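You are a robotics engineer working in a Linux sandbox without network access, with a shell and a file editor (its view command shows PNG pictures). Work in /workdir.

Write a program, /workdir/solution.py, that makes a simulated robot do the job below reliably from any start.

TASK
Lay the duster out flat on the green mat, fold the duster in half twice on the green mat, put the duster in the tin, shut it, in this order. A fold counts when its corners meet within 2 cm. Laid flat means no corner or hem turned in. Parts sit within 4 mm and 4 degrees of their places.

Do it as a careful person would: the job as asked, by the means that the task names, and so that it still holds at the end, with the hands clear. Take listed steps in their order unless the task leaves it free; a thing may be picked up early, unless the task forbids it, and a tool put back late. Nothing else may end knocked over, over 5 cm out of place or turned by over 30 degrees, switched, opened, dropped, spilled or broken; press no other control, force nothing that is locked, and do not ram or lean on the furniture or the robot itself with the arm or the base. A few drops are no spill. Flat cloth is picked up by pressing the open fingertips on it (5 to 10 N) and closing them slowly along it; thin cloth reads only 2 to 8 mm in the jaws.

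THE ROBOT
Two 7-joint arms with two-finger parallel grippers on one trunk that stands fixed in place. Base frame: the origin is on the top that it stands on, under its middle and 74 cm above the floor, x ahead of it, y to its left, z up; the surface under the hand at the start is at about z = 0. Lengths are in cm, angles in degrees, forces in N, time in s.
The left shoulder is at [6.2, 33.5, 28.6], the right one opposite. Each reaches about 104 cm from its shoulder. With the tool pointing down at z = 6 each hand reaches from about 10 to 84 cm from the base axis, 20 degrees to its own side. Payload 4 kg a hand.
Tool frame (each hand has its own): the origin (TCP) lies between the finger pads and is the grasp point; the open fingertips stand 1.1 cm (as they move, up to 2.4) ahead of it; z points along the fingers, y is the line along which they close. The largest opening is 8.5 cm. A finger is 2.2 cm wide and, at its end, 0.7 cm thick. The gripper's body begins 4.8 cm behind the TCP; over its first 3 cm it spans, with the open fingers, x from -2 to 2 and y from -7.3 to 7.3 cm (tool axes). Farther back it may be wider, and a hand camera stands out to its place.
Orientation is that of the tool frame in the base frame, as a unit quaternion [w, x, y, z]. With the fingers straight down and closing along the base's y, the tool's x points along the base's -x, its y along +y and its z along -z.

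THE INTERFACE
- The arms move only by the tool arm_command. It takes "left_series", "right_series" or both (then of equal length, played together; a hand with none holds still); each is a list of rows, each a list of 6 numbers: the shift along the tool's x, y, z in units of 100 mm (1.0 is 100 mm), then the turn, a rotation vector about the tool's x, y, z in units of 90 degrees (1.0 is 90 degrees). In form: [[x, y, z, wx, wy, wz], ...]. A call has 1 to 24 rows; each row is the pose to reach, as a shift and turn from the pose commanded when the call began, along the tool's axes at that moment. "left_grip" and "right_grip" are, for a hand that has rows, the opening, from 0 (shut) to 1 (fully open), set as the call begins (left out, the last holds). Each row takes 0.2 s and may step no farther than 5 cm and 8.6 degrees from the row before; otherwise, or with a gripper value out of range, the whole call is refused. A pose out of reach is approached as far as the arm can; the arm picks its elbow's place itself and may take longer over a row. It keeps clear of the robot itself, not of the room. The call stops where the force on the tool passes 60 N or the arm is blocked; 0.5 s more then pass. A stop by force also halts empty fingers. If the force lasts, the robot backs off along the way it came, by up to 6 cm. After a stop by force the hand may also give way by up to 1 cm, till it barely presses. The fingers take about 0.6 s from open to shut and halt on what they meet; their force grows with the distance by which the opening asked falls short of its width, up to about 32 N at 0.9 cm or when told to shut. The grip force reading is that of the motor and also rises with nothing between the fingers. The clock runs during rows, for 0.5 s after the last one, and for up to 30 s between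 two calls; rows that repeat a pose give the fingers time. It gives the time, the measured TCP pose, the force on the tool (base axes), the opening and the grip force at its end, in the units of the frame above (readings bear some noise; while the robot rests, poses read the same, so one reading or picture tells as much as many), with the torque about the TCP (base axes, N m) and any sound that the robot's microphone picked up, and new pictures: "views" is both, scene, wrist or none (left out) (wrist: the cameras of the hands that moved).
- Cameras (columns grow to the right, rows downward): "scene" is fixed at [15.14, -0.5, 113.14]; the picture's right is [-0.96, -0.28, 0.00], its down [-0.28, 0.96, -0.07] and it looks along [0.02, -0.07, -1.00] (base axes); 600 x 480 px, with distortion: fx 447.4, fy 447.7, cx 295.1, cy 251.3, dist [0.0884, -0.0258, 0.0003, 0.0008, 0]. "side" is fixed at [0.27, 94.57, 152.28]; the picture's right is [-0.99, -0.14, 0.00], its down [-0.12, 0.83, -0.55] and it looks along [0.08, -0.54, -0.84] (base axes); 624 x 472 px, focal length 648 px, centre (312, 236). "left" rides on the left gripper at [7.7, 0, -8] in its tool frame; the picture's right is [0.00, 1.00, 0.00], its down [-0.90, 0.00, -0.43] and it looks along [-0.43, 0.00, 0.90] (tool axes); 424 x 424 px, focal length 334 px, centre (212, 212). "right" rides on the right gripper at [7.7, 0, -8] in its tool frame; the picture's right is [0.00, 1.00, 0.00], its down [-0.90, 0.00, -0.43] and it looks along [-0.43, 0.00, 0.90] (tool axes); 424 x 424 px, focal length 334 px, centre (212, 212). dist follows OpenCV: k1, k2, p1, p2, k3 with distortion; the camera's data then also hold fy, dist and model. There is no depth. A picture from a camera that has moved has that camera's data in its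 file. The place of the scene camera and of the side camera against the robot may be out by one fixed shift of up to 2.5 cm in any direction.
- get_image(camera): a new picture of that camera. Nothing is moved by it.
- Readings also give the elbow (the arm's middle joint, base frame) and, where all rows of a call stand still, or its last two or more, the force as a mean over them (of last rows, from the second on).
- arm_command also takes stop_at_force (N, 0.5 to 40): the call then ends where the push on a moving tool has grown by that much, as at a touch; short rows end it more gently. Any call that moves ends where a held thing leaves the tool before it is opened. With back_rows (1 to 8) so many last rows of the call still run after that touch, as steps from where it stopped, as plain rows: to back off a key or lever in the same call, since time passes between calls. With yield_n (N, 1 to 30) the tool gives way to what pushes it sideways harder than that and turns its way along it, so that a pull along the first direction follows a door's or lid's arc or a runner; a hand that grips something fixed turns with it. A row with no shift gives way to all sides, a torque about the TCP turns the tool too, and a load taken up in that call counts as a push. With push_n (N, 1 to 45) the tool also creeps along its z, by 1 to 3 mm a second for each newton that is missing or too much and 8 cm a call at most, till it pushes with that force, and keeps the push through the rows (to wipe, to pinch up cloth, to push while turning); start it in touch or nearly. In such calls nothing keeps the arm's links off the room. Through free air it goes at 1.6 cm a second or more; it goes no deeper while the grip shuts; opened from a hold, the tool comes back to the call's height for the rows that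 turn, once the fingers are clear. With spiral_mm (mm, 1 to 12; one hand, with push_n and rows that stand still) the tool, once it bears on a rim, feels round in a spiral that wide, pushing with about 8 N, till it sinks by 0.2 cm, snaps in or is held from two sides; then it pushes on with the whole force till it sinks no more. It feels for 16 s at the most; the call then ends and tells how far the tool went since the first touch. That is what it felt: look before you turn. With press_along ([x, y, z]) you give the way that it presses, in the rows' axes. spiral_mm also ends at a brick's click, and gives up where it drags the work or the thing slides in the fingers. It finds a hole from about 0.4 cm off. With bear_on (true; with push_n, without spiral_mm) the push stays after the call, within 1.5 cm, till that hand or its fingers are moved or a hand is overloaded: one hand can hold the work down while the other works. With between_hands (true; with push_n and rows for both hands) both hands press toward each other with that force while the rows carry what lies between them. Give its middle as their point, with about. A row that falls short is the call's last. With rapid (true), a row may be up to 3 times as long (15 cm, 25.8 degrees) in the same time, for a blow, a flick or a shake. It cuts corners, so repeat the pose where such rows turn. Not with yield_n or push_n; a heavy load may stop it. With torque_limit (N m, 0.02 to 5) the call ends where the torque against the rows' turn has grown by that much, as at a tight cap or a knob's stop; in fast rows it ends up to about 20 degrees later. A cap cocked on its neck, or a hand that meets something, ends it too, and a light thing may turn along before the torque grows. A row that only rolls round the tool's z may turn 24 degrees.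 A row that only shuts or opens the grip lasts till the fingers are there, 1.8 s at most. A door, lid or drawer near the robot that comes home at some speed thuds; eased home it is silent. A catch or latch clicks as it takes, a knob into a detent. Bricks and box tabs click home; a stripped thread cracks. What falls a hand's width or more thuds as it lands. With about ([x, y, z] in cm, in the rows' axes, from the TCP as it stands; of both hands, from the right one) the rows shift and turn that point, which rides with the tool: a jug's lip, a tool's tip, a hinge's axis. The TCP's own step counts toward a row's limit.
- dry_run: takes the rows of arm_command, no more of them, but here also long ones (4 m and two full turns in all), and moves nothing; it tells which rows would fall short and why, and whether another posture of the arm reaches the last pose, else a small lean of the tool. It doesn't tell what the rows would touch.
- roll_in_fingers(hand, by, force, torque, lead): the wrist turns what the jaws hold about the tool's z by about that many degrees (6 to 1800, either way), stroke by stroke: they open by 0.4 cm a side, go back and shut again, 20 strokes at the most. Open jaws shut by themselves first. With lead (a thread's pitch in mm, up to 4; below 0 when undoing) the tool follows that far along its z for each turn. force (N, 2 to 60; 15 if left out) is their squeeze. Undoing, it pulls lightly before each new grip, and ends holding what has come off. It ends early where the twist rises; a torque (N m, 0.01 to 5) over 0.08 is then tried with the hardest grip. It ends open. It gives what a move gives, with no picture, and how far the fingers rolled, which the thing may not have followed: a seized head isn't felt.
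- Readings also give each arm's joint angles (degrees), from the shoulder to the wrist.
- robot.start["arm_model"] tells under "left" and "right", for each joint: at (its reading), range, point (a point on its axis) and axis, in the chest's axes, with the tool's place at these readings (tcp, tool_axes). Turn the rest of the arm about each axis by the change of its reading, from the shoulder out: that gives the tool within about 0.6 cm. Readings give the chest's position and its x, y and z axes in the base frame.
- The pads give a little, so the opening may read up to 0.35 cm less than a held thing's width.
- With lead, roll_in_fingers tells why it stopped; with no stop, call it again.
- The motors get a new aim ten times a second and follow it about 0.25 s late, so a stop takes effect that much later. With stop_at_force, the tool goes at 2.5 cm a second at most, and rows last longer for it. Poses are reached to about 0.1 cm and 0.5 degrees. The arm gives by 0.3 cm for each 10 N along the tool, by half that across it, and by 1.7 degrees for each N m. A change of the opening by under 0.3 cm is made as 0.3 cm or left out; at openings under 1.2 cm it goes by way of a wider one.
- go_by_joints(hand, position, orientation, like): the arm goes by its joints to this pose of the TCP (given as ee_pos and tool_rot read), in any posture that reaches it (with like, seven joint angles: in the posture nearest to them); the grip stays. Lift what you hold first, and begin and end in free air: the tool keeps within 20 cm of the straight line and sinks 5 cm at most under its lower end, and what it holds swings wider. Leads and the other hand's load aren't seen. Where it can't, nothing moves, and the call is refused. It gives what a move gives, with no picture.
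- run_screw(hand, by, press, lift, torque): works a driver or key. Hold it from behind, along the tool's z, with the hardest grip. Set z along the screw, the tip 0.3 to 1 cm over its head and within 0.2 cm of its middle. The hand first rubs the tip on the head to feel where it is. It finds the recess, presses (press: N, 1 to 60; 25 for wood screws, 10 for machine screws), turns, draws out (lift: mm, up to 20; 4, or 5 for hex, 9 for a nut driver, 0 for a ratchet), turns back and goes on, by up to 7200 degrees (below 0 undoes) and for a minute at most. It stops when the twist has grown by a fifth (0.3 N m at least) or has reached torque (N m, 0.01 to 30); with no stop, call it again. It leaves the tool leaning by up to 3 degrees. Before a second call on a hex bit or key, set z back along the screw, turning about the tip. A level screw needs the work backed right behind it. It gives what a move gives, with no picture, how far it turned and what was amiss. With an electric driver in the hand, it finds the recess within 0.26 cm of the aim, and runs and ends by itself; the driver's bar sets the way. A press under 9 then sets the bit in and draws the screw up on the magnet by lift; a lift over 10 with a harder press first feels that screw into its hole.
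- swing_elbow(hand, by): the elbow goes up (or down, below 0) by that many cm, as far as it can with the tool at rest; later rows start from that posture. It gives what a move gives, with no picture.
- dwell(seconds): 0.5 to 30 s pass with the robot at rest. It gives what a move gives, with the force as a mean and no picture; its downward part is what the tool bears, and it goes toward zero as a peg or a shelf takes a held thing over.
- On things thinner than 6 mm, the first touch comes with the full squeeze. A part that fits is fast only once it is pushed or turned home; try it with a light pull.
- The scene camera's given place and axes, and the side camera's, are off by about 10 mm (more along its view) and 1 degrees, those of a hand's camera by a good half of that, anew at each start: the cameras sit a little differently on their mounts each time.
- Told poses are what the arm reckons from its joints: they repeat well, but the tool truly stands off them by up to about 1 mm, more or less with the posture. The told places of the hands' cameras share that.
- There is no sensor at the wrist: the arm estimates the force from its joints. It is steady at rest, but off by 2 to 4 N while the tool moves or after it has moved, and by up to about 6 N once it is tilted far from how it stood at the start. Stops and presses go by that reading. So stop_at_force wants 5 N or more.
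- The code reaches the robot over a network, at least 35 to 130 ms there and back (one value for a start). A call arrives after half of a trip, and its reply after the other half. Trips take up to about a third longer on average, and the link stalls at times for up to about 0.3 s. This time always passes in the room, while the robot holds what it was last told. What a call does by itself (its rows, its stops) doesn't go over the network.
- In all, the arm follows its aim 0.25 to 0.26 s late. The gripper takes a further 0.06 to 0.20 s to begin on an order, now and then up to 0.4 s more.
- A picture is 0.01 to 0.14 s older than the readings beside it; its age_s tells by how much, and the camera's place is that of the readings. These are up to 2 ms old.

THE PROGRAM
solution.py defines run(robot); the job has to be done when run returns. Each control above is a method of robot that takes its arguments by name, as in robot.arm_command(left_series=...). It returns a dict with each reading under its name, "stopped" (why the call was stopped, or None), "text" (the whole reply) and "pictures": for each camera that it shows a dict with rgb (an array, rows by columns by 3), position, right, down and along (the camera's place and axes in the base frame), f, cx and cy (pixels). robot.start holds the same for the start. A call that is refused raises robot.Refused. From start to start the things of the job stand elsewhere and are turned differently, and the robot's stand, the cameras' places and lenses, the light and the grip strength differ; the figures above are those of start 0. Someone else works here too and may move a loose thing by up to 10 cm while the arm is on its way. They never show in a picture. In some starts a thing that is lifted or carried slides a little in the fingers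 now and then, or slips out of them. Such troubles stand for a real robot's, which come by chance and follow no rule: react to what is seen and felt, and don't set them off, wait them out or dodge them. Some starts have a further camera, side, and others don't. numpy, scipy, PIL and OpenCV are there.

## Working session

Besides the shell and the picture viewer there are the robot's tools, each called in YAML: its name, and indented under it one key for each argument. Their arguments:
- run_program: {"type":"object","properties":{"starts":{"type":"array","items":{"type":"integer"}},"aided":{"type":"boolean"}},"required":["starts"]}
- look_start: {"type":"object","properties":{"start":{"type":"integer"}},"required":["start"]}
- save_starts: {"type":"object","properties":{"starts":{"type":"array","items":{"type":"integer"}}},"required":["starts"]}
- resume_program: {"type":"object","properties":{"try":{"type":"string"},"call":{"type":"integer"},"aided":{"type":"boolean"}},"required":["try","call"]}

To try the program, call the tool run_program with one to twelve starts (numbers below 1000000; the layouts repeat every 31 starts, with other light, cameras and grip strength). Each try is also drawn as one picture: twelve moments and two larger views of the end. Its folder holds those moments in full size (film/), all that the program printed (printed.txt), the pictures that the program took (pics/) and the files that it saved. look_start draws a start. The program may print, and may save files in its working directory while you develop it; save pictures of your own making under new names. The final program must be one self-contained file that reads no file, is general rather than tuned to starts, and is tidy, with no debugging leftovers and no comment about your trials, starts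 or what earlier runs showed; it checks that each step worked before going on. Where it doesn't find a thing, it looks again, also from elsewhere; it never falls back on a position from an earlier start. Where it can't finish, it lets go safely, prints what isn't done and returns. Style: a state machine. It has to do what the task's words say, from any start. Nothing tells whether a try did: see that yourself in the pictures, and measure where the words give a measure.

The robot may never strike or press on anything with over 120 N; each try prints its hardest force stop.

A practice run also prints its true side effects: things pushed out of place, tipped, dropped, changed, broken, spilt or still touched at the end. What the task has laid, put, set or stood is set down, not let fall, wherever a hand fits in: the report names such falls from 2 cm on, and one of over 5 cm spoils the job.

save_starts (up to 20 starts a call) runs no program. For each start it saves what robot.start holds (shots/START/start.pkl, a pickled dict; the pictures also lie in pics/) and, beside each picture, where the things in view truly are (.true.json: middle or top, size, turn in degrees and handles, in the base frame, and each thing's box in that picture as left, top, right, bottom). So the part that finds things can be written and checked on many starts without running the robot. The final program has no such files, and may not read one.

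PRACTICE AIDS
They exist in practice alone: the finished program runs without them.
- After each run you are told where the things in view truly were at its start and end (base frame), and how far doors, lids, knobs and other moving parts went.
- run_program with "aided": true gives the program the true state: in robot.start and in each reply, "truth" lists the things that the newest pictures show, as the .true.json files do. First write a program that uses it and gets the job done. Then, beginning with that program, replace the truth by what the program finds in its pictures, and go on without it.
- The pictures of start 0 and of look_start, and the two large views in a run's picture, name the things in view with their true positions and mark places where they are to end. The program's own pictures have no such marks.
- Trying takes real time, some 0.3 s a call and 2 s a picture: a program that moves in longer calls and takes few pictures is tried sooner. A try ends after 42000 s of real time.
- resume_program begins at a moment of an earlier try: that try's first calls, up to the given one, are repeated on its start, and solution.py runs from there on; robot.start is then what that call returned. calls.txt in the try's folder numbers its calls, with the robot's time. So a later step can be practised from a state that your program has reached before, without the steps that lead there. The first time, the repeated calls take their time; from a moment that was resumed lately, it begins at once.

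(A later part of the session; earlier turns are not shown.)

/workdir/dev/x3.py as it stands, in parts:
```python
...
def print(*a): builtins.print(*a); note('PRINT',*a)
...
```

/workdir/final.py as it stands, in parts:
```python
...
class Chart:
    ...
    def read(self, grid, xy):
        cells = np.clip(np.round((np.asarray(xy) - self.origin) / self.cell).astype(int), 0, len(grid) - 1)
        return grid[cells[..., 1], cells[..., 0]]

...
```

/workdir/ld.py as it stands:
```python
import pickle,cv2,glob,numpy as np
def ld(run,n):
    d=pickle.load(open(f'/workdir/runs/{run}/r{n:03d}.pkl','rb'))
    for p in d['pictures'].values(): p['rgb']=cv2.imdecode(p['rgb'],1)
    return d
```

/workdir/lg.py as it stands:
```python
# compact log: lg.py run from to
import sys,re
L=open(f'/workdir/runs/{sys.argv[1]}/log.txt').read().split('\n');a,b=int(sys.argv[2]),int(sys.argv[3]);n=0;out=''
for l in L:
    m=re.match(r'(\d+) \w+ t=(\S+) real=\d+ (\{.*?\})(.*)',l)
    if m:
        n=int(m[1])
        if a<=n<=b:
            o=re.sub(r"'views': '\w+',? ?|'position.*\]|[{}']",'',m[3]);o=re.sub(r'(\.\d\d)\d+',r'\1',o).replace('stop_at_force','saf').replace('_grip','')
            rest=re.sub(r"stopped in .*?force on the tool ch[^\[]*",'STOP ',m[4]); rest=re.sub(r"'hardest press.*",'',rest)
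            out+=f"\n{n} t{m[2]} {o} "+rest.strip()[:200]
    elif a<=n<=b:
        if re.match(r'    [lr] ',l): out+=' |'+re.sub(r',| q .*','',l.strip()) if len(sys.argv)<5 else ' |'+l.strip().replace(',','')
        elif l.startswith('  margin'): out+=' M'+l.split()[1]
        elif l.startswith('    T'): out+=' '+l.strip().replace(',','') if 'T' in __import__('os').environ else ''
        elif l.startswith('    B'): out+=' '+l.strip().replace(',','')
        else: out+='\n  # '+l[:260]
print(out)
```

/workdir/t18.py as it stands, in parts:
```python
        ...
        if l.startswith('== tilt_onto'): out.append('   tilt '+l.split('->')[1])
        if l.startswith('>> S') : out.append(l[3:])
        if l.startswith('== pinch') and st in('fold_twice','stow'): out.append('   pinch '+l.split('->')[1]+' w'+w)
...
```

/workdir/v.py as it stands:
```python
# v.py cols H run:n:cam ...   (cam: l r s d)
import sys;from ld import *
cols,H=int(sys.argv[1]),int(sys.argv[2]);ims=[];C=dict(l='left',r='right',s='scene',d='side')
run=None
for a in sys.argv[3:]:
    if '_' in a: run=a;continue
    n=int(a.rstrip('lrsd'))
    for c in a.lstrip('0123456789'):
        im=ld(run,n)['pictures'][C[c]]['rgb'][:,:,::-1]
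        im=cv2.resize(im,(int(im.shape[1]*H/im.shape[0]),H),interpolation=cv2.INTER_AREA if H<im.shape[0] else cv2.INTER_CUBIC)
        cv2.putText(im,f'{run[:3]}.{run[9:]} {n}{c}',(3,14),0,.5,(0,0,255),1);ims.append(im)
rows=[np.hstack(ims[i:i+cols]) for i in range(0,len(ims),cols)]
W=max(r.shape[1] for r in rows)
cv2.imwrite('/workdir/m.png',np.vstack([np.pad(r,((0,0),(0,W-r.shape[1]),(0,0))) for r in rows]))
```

View /workdir/m.png

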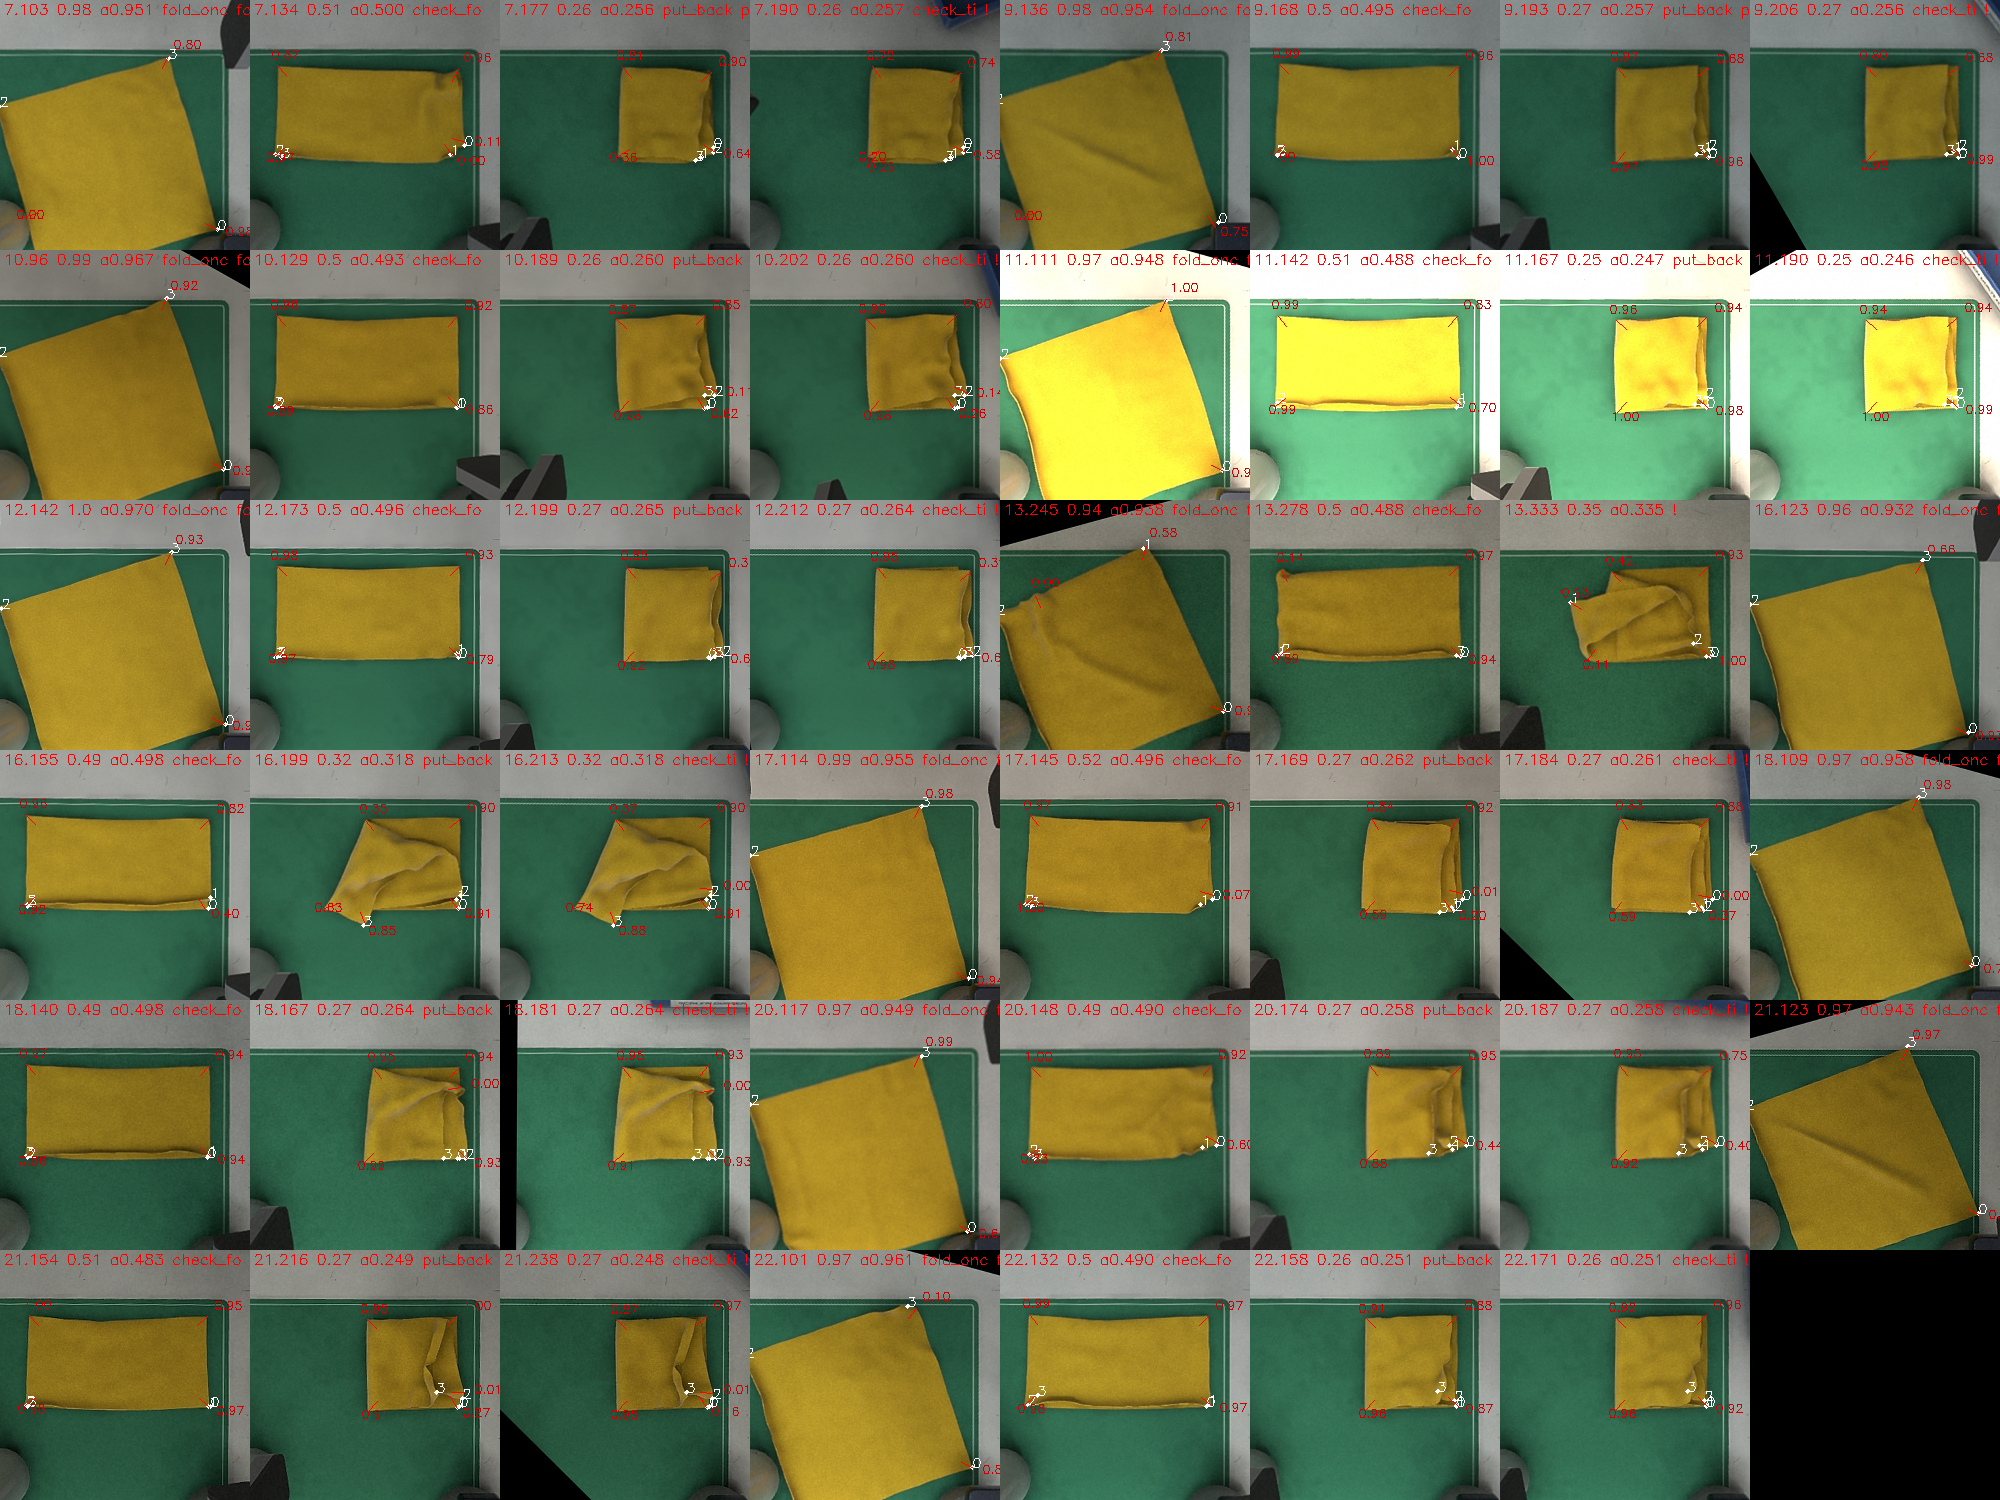

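```bash
cd /workdir; cat dev/fold2.py dev/fold3.py | cut -c1-220; T=1 python3 lg.py 032_start9 168 193 | cut -c1-200
```

```text
STARTS=[int(s) for s in '0 1 2 3 4 5 6 8 14 15 19 23'.split()]
def idx(): return STARTS.index(startno()) if startno() in STARTS else startno()%12
LIMIT.update(t=1000,real=4800)
def side_pic(job):
    if VIEWS and 'side' in job.robot.start['pictures']: job.robot.get_image(camera='side')
_release=Pair.release
def release(self,ahead=0.0):
    if not ahead or idx()%3==0: return _release(self,ahead)
    a=self.arms; a.hold(HANDS,3,grip=dict.fromkeys(HANDS,2.3)); f=unit(self.along+90)
    if idx()%3==1:
        note('>> W2')
        a.glide({h:[a.where(h)*(1-UP)+pose(d*f,0.7,0) for d in(1.5,5.0)] for h in HANDS},fixed_end=False,step=1.2)
        a.play({h:np.tile(a.where(h),(6,1)) for h in HANDS},push_n=8.0)
        a.hold(HANDS,1)
    else:
        note('>> W3')
        a.glide({h:[a.where(h)*(1-UP)+pose(d*f,z,0) for d,z in((1.0,1.3),(4.0,0.9),(7.5,0.55))] for h in HANDS},fixed_end=False,step=1.2)
    self.hands.lift(*HANDS)
Pair.release=release
if os.path.basename(os.getcwd()).count('start') and idx()%4==3: AT_CORNER=AT_CORNER._replace(still=True)
_flaws=Outline.flaws
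def flip(job,outline,strip,lean):
    hands,arms=job.hands,job.arms; way=nearest(strip.yaw,0,180)-90
    tip=Tip(outline.rim_toward(strip.centre,way+180),way,0); far=outline.rim_toward(strip.centre,way)
    hand,p,c=hands.nearer_hand(tip,AT_EDGE,[(far-4.5*unit(way),0)],'left'); job.scene.park(OTHER[hand])
    hands.take(hand,p,tip,AT_EDGE,outline); p=arms.where(hand); end=far-4.8*unit(way)
    route=[pose(p[:2]+s*(end-p[:2]),z,p[3],l*lean,way) for s,z,l in((.08,3.5,-.2),(.3,8,-.1),(.52,10.3,.1),(.78,8.3,.5),(.94,4.8,.9),(1,2.3,1))]
    hands.carry({hand:route[:3]},step=1.5); side_pic(job); hands.carry({hand:route[3:]},step=1.5); side_pic(job)
    arms.hold([hand],3,grip={hand:2.6},views='both' if VIEWS else 'none')
    arms.glide({hand:[pose(end+d*unit(way),z,p[3],l*lean,way) for d,z,l in((1.5,1.6,.6),(3,1.2,.2),(6,1.1,0))]},fixed_end=False,step=1.2)
    hands.lift(hand); job.scene.duster=strip.centre+7*unit(way); job.crease=way+180
def fold_twice(self):
    note('STATE fold_twice after call',self.robot.n); dump(self,'fold_twice'); LIMIT['look']=1
    o=self.scene.find_duster(); strip=self.folded_shape(o,SIDE); self.crease=0
    if strip is None: return self.start_over()
    tips=[Tip(c,0,0) for c in strip.corners()]; v=[0,1,2,0,3,4,0,2,1,3,0,4][idx()]; note('>> V%d'%v)
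    if v==0: fold(self.hands,o,tips,AT_EDGE)
    if v==1: fold(self.hands,o,tips,AT_EDGE,AT_EDGE)
    if v==2: fold(self.hands,o,tips,AT_EDGE._replace(still=False))
    if v==3: flip(self,o,strip,0)
    if v==4: flip(self,o,strip,35)
    return 'check_folds'
Job.fold_twice=fold_twice
def check_folds(self):
    note('STATE check_folds after call',self.robot.n); dump(self,'check_folds')
    o=self.scene.find_duster(); self.folded_shape(o,FOLDED)
    return 'put_back' if o.area<330 else self.start_over()
Job.check_folds=check_folds
def stow(self):
    note('STATE stow after call',self.robot.n); dump(self,'stow')
    global AT_EDGE
    if idx()%2: AT_EDGE=AT_EDGE._replace(still=False,depth=1.6,opening=5.0)
    o=self.scene.find_duster(); stow_packet(self.hands,o,o.fit((FOLDED,FOLDED)).facing(self.crease)); return 'check_tin'
Job.stow=stow
_spread=Job.spread
def spread(self):
    if self.lays>=2: self.lays=6
    return _spread(self)
Job.spread=spread

STARTS=[int(s) for s in '7 9 10 11 12 13 16 17 18 20 21 22'.split()]
def idx(): return STARTS.index(startno()) if startno() in STARTS else startno()%12
LIMIT.update(t=1000,real=4800)
_drag=Spreader.drag
def drag(self,outline,attempt):
    if attempt or idx()%2==0: return _drag(self,outline,attempt)
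    note('>> slide'); mat,arms=self.scene.mat,self.arms; way=unit(mat.yaw+75); P=PRESSING._replace(depth=3.2,opening=1.3,push=7.0); plans=[]
    for tip in outline.tips+[outline.farthest(heading(way))]:
        hand,p,cost=self.hands.nearer_hand(tip,P,[(mat.at(*DRAG_PATH[-1][0]),nearest(mat.yaw-97-tip.inward,0))],'left')
        plans.append((cost-3*tip.quality-tip.place@way,hand,p,tip))
    _,hand,p,tip=min(plans,key=lambda x:x[0]); self.scene.park(OTHER[hand])
    lean=np.hypot(*p[4:]); p=pose(p[:2],.6,p[3],max(lean,14),tip.inward) if p[4:]@unit(tip.inward)>-1 else p
    self.hands.hover(hand,p,P.opening)
    push=arms.bear_on(hand,p,P.opening,P.push)+P.push
    start=arms.where(hand); route,place,facing=[],start[:2],tip.inward
    for spot,z in DRAG_PATH[1:]:
        spot=mat.at(*spot); facing=nearest(heading(place-spot),facing); route.append(turned(start,spot,facing-tip.inward)); place=spot
    rows=arms.trace(arms.steer({hand:route},fixed_end=False),1.3,6)[hand]
    for part in (rows[:3],rows[3:6],rows[6:9],rows[9:12],rows[12:]):
        part=part.copy(); part[:,2]=arms.where(hand)[2]
        if not arms.press(hand,part,push,views='wrist' if VIEWS else 'none'): break
    self.hands.lift(hand); self.scene.duster=mat.at(11,-2)
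Spreader.drag=drag
_ft=Job.fold_twice
def fold_twice(self):
    global AT_STRIP
    LIMIT['look']=1; AT_STRIP=AT_STRIP._replace(layers=[.33,.25,.39][idx()%3]); return _ft(self)
Job.fold_twice=fold_twice
def check_folds(self):
    note('STATE check_folds after call',self.robot.n); dump(self,'check_folds')
    o=self.scene.find_duster(); self.folded_shape(o,FOLDED)
    return 'put_back' if o.area<260 else self.start_over()
Job.check_folds=check_folds
def stow(self):
    note('STATE stow after call',self.robot.n); dump(self,'stow')
    global AT_PACKET
    AT_PACKET=AT_PACKET._replace(layers=[.6,.5,.7][idx()%3]); side=[-90,-90,90,90][idx()%4]; note('>> S%d'%side)
    o=self.scene.find_duster(); stow_packet(self.hands,o,o.fit((FOLDED,FOLDED)).facing(side)); return 'check_tin'
Job.stow=stow

168 t363.0   |r [24.61 9.88 37.93] F [0.0 -0.4 -0.4] w 8.48 0.1 T [[17.0 1.2 0.8] [18.3 2.1 1.9] [17.4 28.9 1.3] [17.3 28.8 0.3]] top 1.9 open 0.5 B tin [54.0 -10.2 2.5] 180.0 0 B tin lid [36.9 -37.2 
  # == find_duster [.] -> Outline(a0.495 open1.00 [Tip([30.9, 1.2] 135 q0.98) Tip([31.2, 28.5] -135 q1.00) Tip([17.5, 29.1] -49 q0.99) Tip([17.1, 1.1] 45 q0.99)])
  # == misfit [R([23.76, 15.01] -0.5 [14.1, 27.8] t0.0)] -> [0.58 0.30] M8.9
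169 t366.7   |r [46.09 -36.03 26.3] F [-0.8 -0.1 -0.4] w 8.48 0.0
  # >> take [. left [23.9, 27.4, 0.6, -0.5, 14.0, -0.1] Tip([23.9, 28.8] -90 q0.00) [1.40 4.40 9.00 90 0.00 0.40]] M2.1
170 t370.1 left: 0.51  |l [21.99 27.58 13.74] F [-1.6 0.6 -2.2] w 4.4 0.1
171 t371.6   |l [21.96 27.47 13.72] F [-2.1 1.0 -2.8] w 4.4 0.0 T [[17.0 1.2 0.8] [18.3 2.1 1.9] [17.4 28.9 1.3] [17.3 28.8 0.3]] top 1.9 open 0.5 B tin [54.0 -10.2 2.5] 180.0 0 B tin lid [36.9 -37.2 
  # == hover [. left [23.9, 27.4, 0.6, -0.5, 14.0, -0.1] 4.40] -> Outline(a0.172 open0.49 [Tip([16.6, 28.8] -47 q0.95)])
  # == differs [] -> False
172 t373.2 left: 0.51  |l [24.45 27.41 3.78] F [-0.8 2.7 -1.0] w 4.4 0.0
173 t374.7 saf: 5 STOP |l [24.42 27.42 2.75] F [-2.2 2.3 0.4] w 4.43 0.3
174 t375.8 push_n: 8.0  |l [24.43 27.34 2.67] F [-3.1 -0.9 11.4] M [-0.31 -0.13 0.02] w 4.48 2.2 M0.7
175 t377.6 push_n: 8.0  |l [24.49 28.17 2.97] F [-2.2 5.6 10.9] M [0.03 -0.28 0.09] w 4.51 2.8 M0.8
176 t379.2 push_n: 8.0  |l [24.47 27.76 2.7] F [-0.8 2.6 8.0] M [0.02 0.07 0.17] w 4.48 2.1
  # == tilt_onto_mat [. left [-0.0, -1.0] 8.00] -> 0.32 M1.0
177 t380.4 left: np.float64(0.42), push_n: 8.0  |l [24.56 27.56 2.81] F [-1.5 9.2 7.8] M [0.08 -0.24 0.11] w 3.81 4.6
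178 t381.7 left: np.float64(0.34), push_n: 8.0  |l [24.55 27.04 2.87] F [1.3 8.0 5.9] M [0.07 0.21 0.03] w 3.0 3.8
179 t382.9 left: np.float64(0.25), push_n: 8.0  |l [24.56 26.7 2.9] F [1.1 7.7 6.6] M [0.26 0.13 0.0] w 2.08 4.1
180 t384.6 left: np.float64(0.16), push_n: 8.0  |l [24.55 26.08 2.87] F [-0.2 1.0 8.2] M [-0.01 -0.13 0.06] w 1.19 0.1
181 t386.3 left: 0.05, push_n: 3.0  |l [24.49 25.9 2.85] F [1.9 1.3 2.8] M [0.04 0.27 -0.01] w 0.65 6.6
182 t387.5 left: 0.0, push_n: 2.0  |l [24.52 25.95 2.85] F [-1.5 1.6 1.6] M [0.21 0.01 -0.02] w 0.43 42.0
183 t388.3   |l [24.52 25.95 2.85] F [-1.5 1.5 1.6] w 0.43 41.6 T [[17.0 1.2 0.9] [18.3 2.1 1.9] [18.5 28.2 3.0] [18.0 28.6 0.5]] top 3.0 open 0.48 B tin [54.0 -10.2 2.5] 180.0 0 B tin lid [36.9 -37.2
184 t389.2   |l [24.61 25.87 3.35] F [0.0 0.4 -2.7] w 0.43 41.8 T [[17.0 1.2 0.9] [18.3 2.1 1.9] [18.5 28.1 3.4] [18.2 28.4 0.6]] top 3.4 open 0.48 B tin [54.0 -10.2 2.5] 180.0 0 B tin lid [36.9 -37.2
  # == pinch [. left [23.9, 27.4, 0.6, -0.5, 14.0, -0.1] 4.40 9.00 -90.46] -> True M2.2
185 t394.8   |l [23.8 4.71 3.98] F [-0.7 2.9 -1.4] w 0.43 41.9 T [[17.0 1.2 0.9] [18.3 2.1 1.9] [18.0 6.6 4.5] [18.3 8.8 3.5]] top 5.0 open 0.27 B tin [54.0 -10.2 2.5] 180.0 0 B tin lid [36.9 -37.2 1.
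186 t396.4 left: 0.30  |l [23.79 4.72 3.98] F [-0.8 2.9 -1.2] w 2.65 0.0 T [[17.0 1.2 0.9] [18.3 2.1 1.9] [18.6 1.4 1.8] [17.7 4.6 3.8]] top 3.8 open 0.27 B tin [54.0 -10.2 2.5] 180.0 0 B tin lid [36.
187 t398.9   |l [23.59 -0.03 3.5] F [-3.2 1.4 -2.0] w 2.65 0.0
188 t400.1   |l [23.56 0.03 13.48] F [-1.6 0.8 -1.8] w 2.65 0.0
  # STATE check_folds after call 188
189 t401.1   |l [23.65 0.01 18.33] F [0.8 1.5 -3.0] w 2.65 0.1
190 t406.2 hand: left,   |l [19.97 62.03 28.3] F [0.7 -0.3 -2.4] w 2.65 0.1
191 t407.0   |l [20.01 62.01 28.34] F [0.5 -0.4 -2.8] w 2.65 0.0 M10.8
192 t410.5 right: 1.0  |r [18.57 8.13 37.82] F [1.3 -2.3 0.6] w 8.48 0.1
193 t411.3   |r [18.59 8.07 37.81] F [1.1 -2.6 1.1] w 8.48 0.2 T [[17.0 1.2 0.9] [17.9 2.0 1.8] [18.2 1.3 1.5] [17.5 3.1 2.4]] top 2.4 open 0.27 B tin [54.0 -10.2 2.5] 180.0 0 B tin lid [36.9 -37.2 1.
  # == find_duster [.] -> Outline(a0.257 open1.00 [Tip([30.5, 1.3] 127 q0.68) Tip([30.7, 15.2] -139 q0.89) Tip([16.1, 15.3] -41 q0.82) Tip([16.9, 1.1] 45 q0.99)])
  # == misfit [R([23.65, 8.3] 1.5 [14.1, 14.1] t0.0)] -> [0.37 0.23]
  # STATE put_back after call 193 t 411.3 M9.4
```

```bash
cd /workdir; for s in 9 12 17 18 22 11; do grep -E "^[0-9]+ .*'both'|^STATE (check_folds|fold_twice)" runs/032_start$s/log.txt | awk '{printf "%s ", ($1=="STATE")? $2 : $1}'; echo; done; python3 -c "
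from ld import *
print(list(ld('032_start9',183)['pictures']))"
```

```text
88 89 91 93 94 95 96 160 162 163 164 fold_twice 183 184 185 186 check_folds 199 200 201 222 223 224 241 242 243 260 261 262 263 265 266 267 
77 78 80 82 83 84 85 165 167 168 169 fold_twice 189 190 191 192 check_folds 205 206 207 230 231 232 233 235 236 237 
90 91 93 95 96 97 98 137 139 140 141 fold_twice 161 162 163 164 check_folds 176 177 178 200 201 202 203 205 206 207 
88 89 91 93 94 95 96 132 134 135 136 fold_twice 157 158 159 160 check_folds 173 174 175 199 200 201 220 221 222 241 242 243 244 246 247 248 
78 79 81 83 84 85 86 124 126 127 128 fold_twice 148 149 150 151 check_folds 164 165 166 187 188 189 190 192 193 194 
89 90 92 94 95 96 97 134 136 137 138 fold_twice 157 158 159 160 check_folds 182 183 184 206 207 208 209 211 212 213 
['scene', 'left']
```

```bash
cd /workdir; python3 v.py 6 330 032_start9 183l 184l 185l 186l 032_start12 189l 191l 032_start17 161l 163l 164l 032_start18 157l 159l 160l 032_start22 148l 150l 151l 032_start11 157l 159l 160l 032_start9 222l 223l 224l 032_start12 230l 231l 232l
```

```text
Traceback (most recent call last):
  File "/workdir/v.py", line 9, in <module>
    im=ld(run,n)['pictures'][C[c]]['rgb'][:,:,::-1]
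       ~~~~~~~~~~~~~~~~~~~~~^^^^^^
KeyError: 'left'
```

View /workdir/m.png

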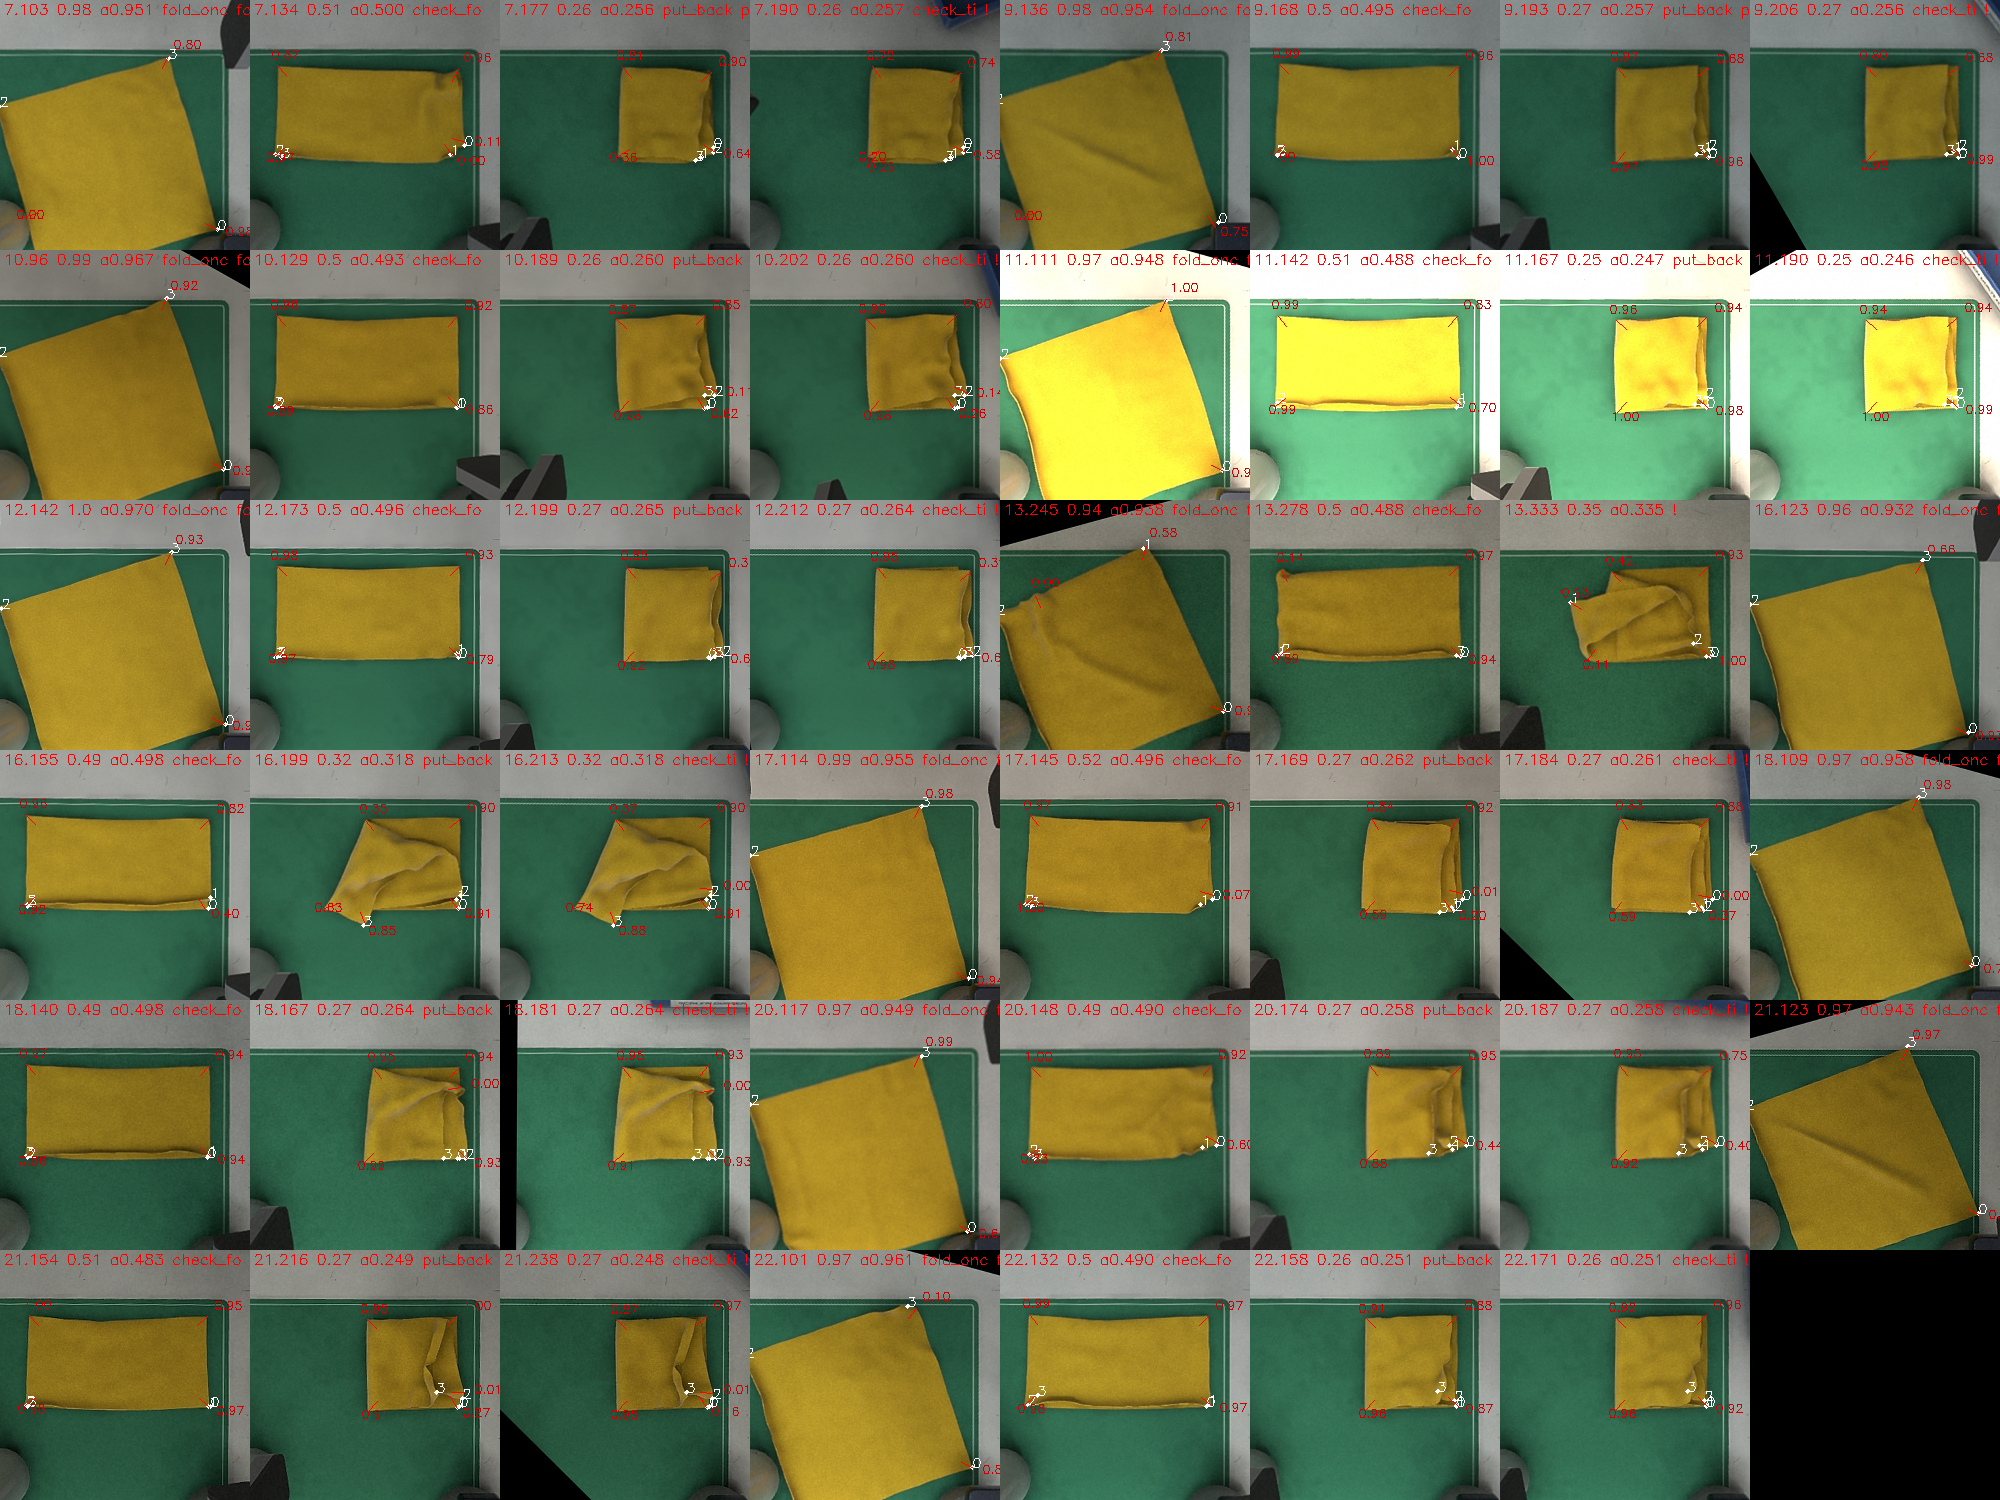

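```bash
cd /workdir; python3 - <<'E'
s=open('v.py').read()
s=s.replace("a.rstrip('lrsd')","a.rstrip('lrsdw')").replace("im=ld(run,n)['pictures'][C[c]]['rgb']","P=ld(run,n)['pictures'];im=P[C.get(c) or [k for k in P if k in('left','right')][0]]['rgb']")
open('v.py','w').write(s)
E
python3 v.py 6 330 032_start9 183w 184w 185w 186w 032_start12 189w 191w 032_start17 161w 163w 164w 032_start18 157w 159w 160w 032_start22 148w 150w 151w 032_start11 157w 159w 160w 032_start9 222w 223w 224w 032_start12 230w 231w 232w && echo ok
```

```text
ok
```

View /workdir/m.png

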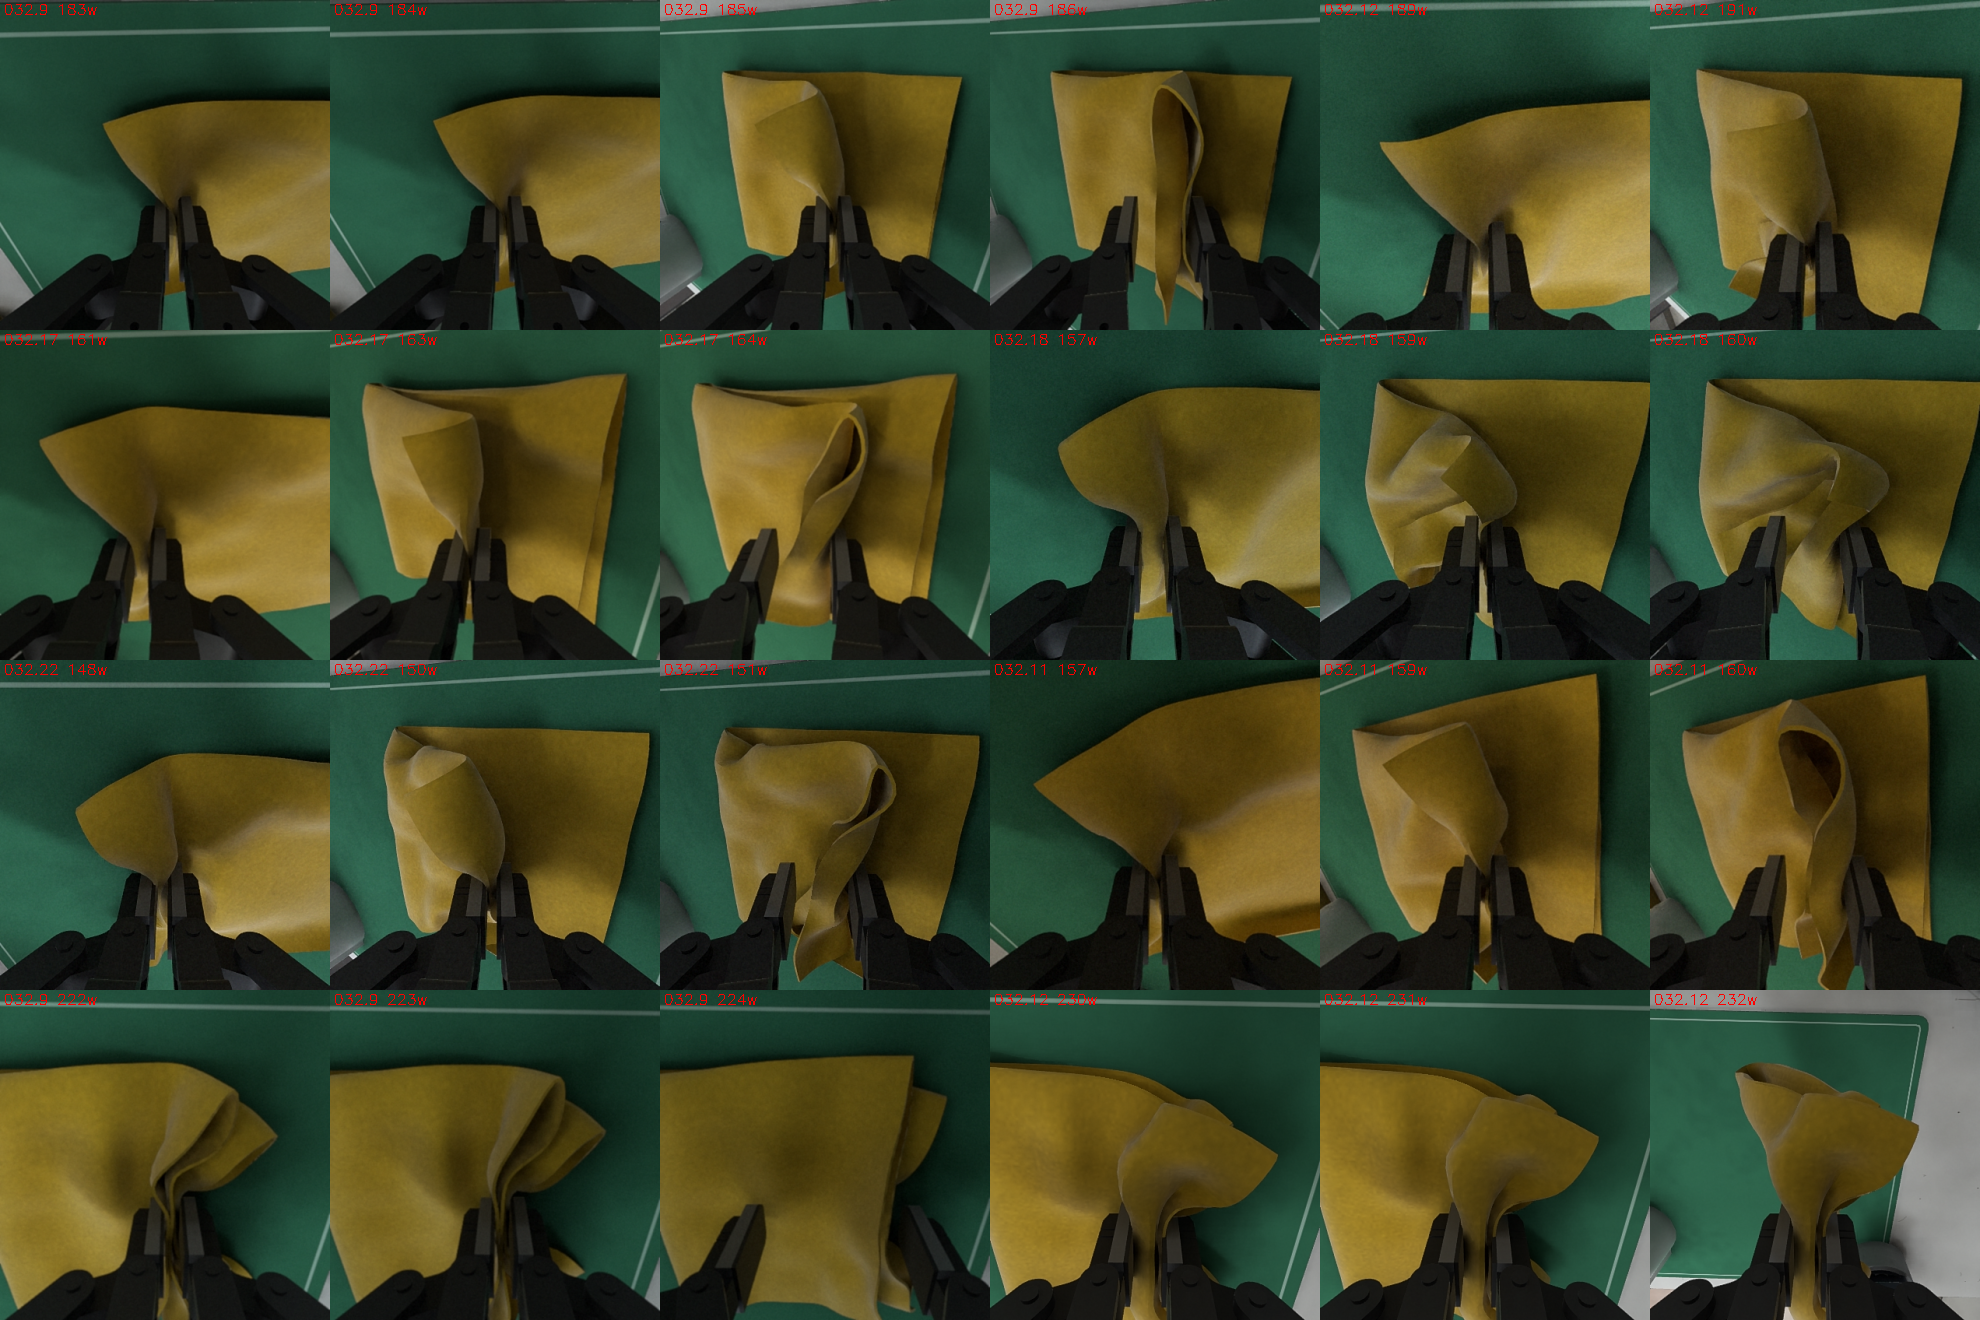

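```bash
cd /workdir; sed -i "s/l.startswith('>> S') /l.startswith(('>> S','>> V')) /" t18.py; python3 t18.py 030 | tr '\n' ' ' | sed 's/runs/\nruns/g' | cut -c1-420; python3 t18.py 031 | tr '\n' ' ' | sed 's/runs/\nruns/g' | cut -c1-420; cat dev_030/fold.py | head -50
```

```text
runs/030_start0   PRINT spread: the duster does not come into the fingers 
runs/030_start1   flat@163 0.97 z[0.3, 0.3, 0.7, 1.2]   f1@188 [0.2 1.3]   V1      pinch  True w0.41      pinch  True w0.2   check_folds@223 max6.3 xy6.1 z[0.6, 1.8, 1.2, 0.3] top3.7      pinch  True w0.32   check_tin@259 max3.8 xy3.4 z[0.7, 2.2, 1.5, 0.6] top3.5 
runs/030_start2   flat@179 1.0 z[1.5, 0.1, 0.6, 0.8]   f1@204 [0.3 0.7]   V2      pinch  True w0.25      pinch  False w0.0      pinch  True w0.2   check_folds@245 max18.2 xy18.2 z[0.3, 0.3, 1.3, 0.3] top4.5      pinch  True w0.28   check_tin@282 max16.1 xy16.1 z[0.5, 1.1, 1.2, 0.5] top6.1 
runs/030_start3   PRINT spread: the duster slipped out of the fingers   flat@171 0.99 z[0.3, 0.5, 0.9, 1.5]   f1@200 [0.5 1.4]   V0      pinch  True w0.2      pinch  True w0.2   check_folds@234 max15.0 xy15.0 z[1.6, 0.3, 0.5, 1.9] top3.5      pinch  True w0.24   check_tin@267 max19.6 xy19.6 z[1.6, 3.4, 1.9, 2.3] top6.1 
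runs/030_start4   PRINT spread: the duster slipped out of the fingers   flat@132 0.98 z[0.4, 0.5, 1.4, 1.2]   PRINT fold_once: row 3 steps farther than a row can; nothing moved 
runs/030_start5    
runs/030_start6   flat@150 0.97 z[0.6, 0.3, 0.3, 1.9]   f1@177 [1.9 3.2]   V0      pinch  True w0.23      pinch  True w0.23   check_folds@209 max17.8 xy17.8 z[0.3, 0.3, 0.7, 2.1] top3.6      pinch  True w0.2   check_tin@256 max19.0 xy18.8 z[0.5, 0.5, 3.5, 1.7] top6.8 
runs/030_start8   flat@121 0.98 z[0.3, 1.7, 1.3, 0.3]   f1@148 [1.2 2.3]   V2      pinch  True w0.29      pinch  True w0.14   check_folds@177 max17.1 xy17.1 z[0.3, 0.3, 1.3, 1.0] top4.7      pinch  True w0.5   check_tin@211 max16.6 xy16.6 z[0.7, 0.6, 1.6, 1.5] top6.3 
runs/030_start14   flat@143 0.98 z[0.3, 0.3, 1.3, 1.7]   f1@168 [1.2 2. ]   V1      pinch  True w0.28      pinch  True w0.24   check_folds@203 max4.1 xy3.7 z[0.4, 0.8, 2.1, 0.3] top4.7      pinch  True w0.35   check_tin@243 max6.5 xy6.5 z[0.6, 1.4, 2.1, 1.5] top4.1   check_tin@257 max6.6 xy6.6 z[0.6, 1.4, 2.1, 1.5] top4.1   check_tin@270 max6.6 xy6.6 z[0.6, 1.4, 2.1, 1.5] top4.1   check_tin@284 max6.6 xy6.6 z[0.6, 1.
runs/030_start15   PRINT spread: the duster slipped out of the fingers 
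runs/030_start19   flat@104 0.98 z[0.9, 1.6, 1.4, 0.3]   f1@129 [1.1 1.7]   V0      pinch  True w1.0      pinch  True w0.2   check_folds@159 max18.7 xy18.7 z[0.3, 0.3, 1.4, 0.3] top4.6      pinch  True w0.2   check_tin@194 max18.0 xy17.8 z[0.5, 0.6, 2.4, 5.1] top5.5 
runs/030_start23   flat@167 0.97 z[0.3, 1.6, 1.4, 0.3]   f1@192 [0.7 1.2]   V4      pinch  True w0.46   check_folds@216 max1.0 xy0.8 z[1.0, 1.3, 1.4, 1.8] top2.5      pinch  True w0.8   check_tin@250 max3.1 xy3.0 z[0.9, 0.6, 0.7, 1.4] top4.3 

runs/031_start7   flat@104 0.99 z[0.3, 1.8, 1.4, 0.3]   f1@131 [1.2 1.6]      pinch  True w0.51   check_folds@154 max1.7 xy1.5 z[0.8, 1.8, 1.1, 1.2] top2.9   S-90      pinch  True w0.23      pinch  True w0.23      pinch  True w0.23   check_tin@223 max18.1 xy18.1 z[0.3, 0.1, 0.5, 0.6] top5.9   PRINT spread: the left hand does not get through 
runs/031_start9   PRINT spread: there is no room for the arms   PRINT spread: there is no room for the arms   PRINT spread: there is no room for the arms   PRINT spread: there is no room for the arms   PRINT spread: there is no room for the arms   PRINT spread: there is no room for the arms 
runs/031_start10   flat@242 0.97 z[0.6, 1.9, 1.4, 0.3]   f1@269 [2.6 3.3]      pinch  True w0.44   check_folds@291 max2.8 xy2.8 z[0.3, 1.7, 1.3, 1.7] top3.3   S90      pinch  True w0.21      pinch  True w0.21      pinch  True w0.21   check_tin@361 max13.5 xy13.5 z[0.5, 0.5, 0.5, 0.7] top7.0 
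runs/031_start11   flat@254 0.96 z[0.8, 1.6, 1.3, 1.0]   f1@281 [1.  1.9]      pinch  True w0.36   check_folds@304 max2.9 xy2.5 z[0.3, 2.0, 1.0, 2.4] top3.6   S90      pinch  True w1.0   check_tin@343 max13.9 xy13.9 z[2.0, 1.9, 0.5, 1.0] top5.7   check_tin@357 max13.9 xy13.9 z[2.0, 1.9, 0.5, 1.1] top5.4 
runs/031_start12    
runs/031_start13   PRINT spread: the duster does not come into the fingers 
runs/031_start16   PRINT spread: the duster slipped out of the fingers   flat@228 0.98 z[0.3, 0.4, 0.7, 1.6]   f1@256 [0.4 1.6]      pinch  True w0.46   check_folds@278 max2.1 xy1.1 z[0.9, 0.3, 2.1, 1.3] top2.1   S90      pinch  True w0.8   check_tin@318 max6.3 xy6.3 z[0.5, 0.8, 2.5, 1.6] top3.6 
runs/031_start17    
runs/031_start18   flat@130 0.97 z[0.3, 1.7, 1.4, 0.3]   f1@157 [1.2 2.3]      pinch  True w0.24      pinch  True w0.32      pinch  True w0.35   check_folds@210 max2.4 xy2.0 z[0.3, 1.8, 1.7, 1.8] top3.4   S-90      pinch  True w0.19      pinch  True w0.24      pinch  True w0.19   check_tin@289 max7.6 xy7.4 z[0.1, 1.2, 2.7, 2.8] top5.7   PRINT spread: the duster is not where it was   PRINT spread: the duster is not wh
runs/031_start20   PRINT spread: the duster slipped out of the fingers 
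runs/031_start21   flat@415 0.97 z[1.5, 0.3, 1.7, 1.1] 
runs/031_start22   PRINT spread: the duster slipped out of the fingers 


# ---------------------------------------------------------------- folding

# Distance before the end, height and lean of the hands while they lay the hanging halves down.
DRAPE_PATH = ((19, 15, 15), (18, 12.3, 15), (14, 11, 15), (7, 5.5, 20), (0, 1.0, 25))
FOLD_AHEAD = 1.8
MAT_BORDER = 2.2


def fold(hands, outline, tips, near_pinch, far_pinch=AT_HEM):
    """Lifts the duster along its middle line, turns it by a quarter and lays the hanging halves down together."""
    mat = hands.scene.mat
    corners = np.array([tip.place for tip in tips])
    near, *_, far = sorted((corners + np.roll(corners, 1, 0)) / 2, key=lambda middle: middle @ unit(mat.yaw))
    along = heading(far - near)
    near, far = (outline.rim_toward((near + far) / 2, along + turn) for turn in (180, 0))
    end = np.array([mat.size[0] / 2 - MAT_BORDER - FOLD_AHEAD, MAT_BORDER + (SIDE - mat.size[1]) / 2])
    later = {hand: [(mat.at(*end + [0, side * dist(near, far) / 2]), mat.yaw + 90 - along)] for hand, side in zip(HANDS, (1, -1))}
    pair = Pair(hands, {"right": Tip(near, along, 0), "left": Tip(far, along + 180, 0)},
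                {"right": near_pinch, "left": far_pinch}, later)
    pair.take(outline)
    pair.go([(pair.middle, 15, pair.along, 0), (mat.at(*end - [9, 0]), 15, mat.yaw + 50, -5)])
    pair.go([(mat.at(*end - [before, 0]), z, mat.yaw + 90, -lean) for before, z, lean in DRAPE_PATH], step=2.0)
    pair.release()
    hands.scene.duster = mat.at(*end - [5, 0])
```

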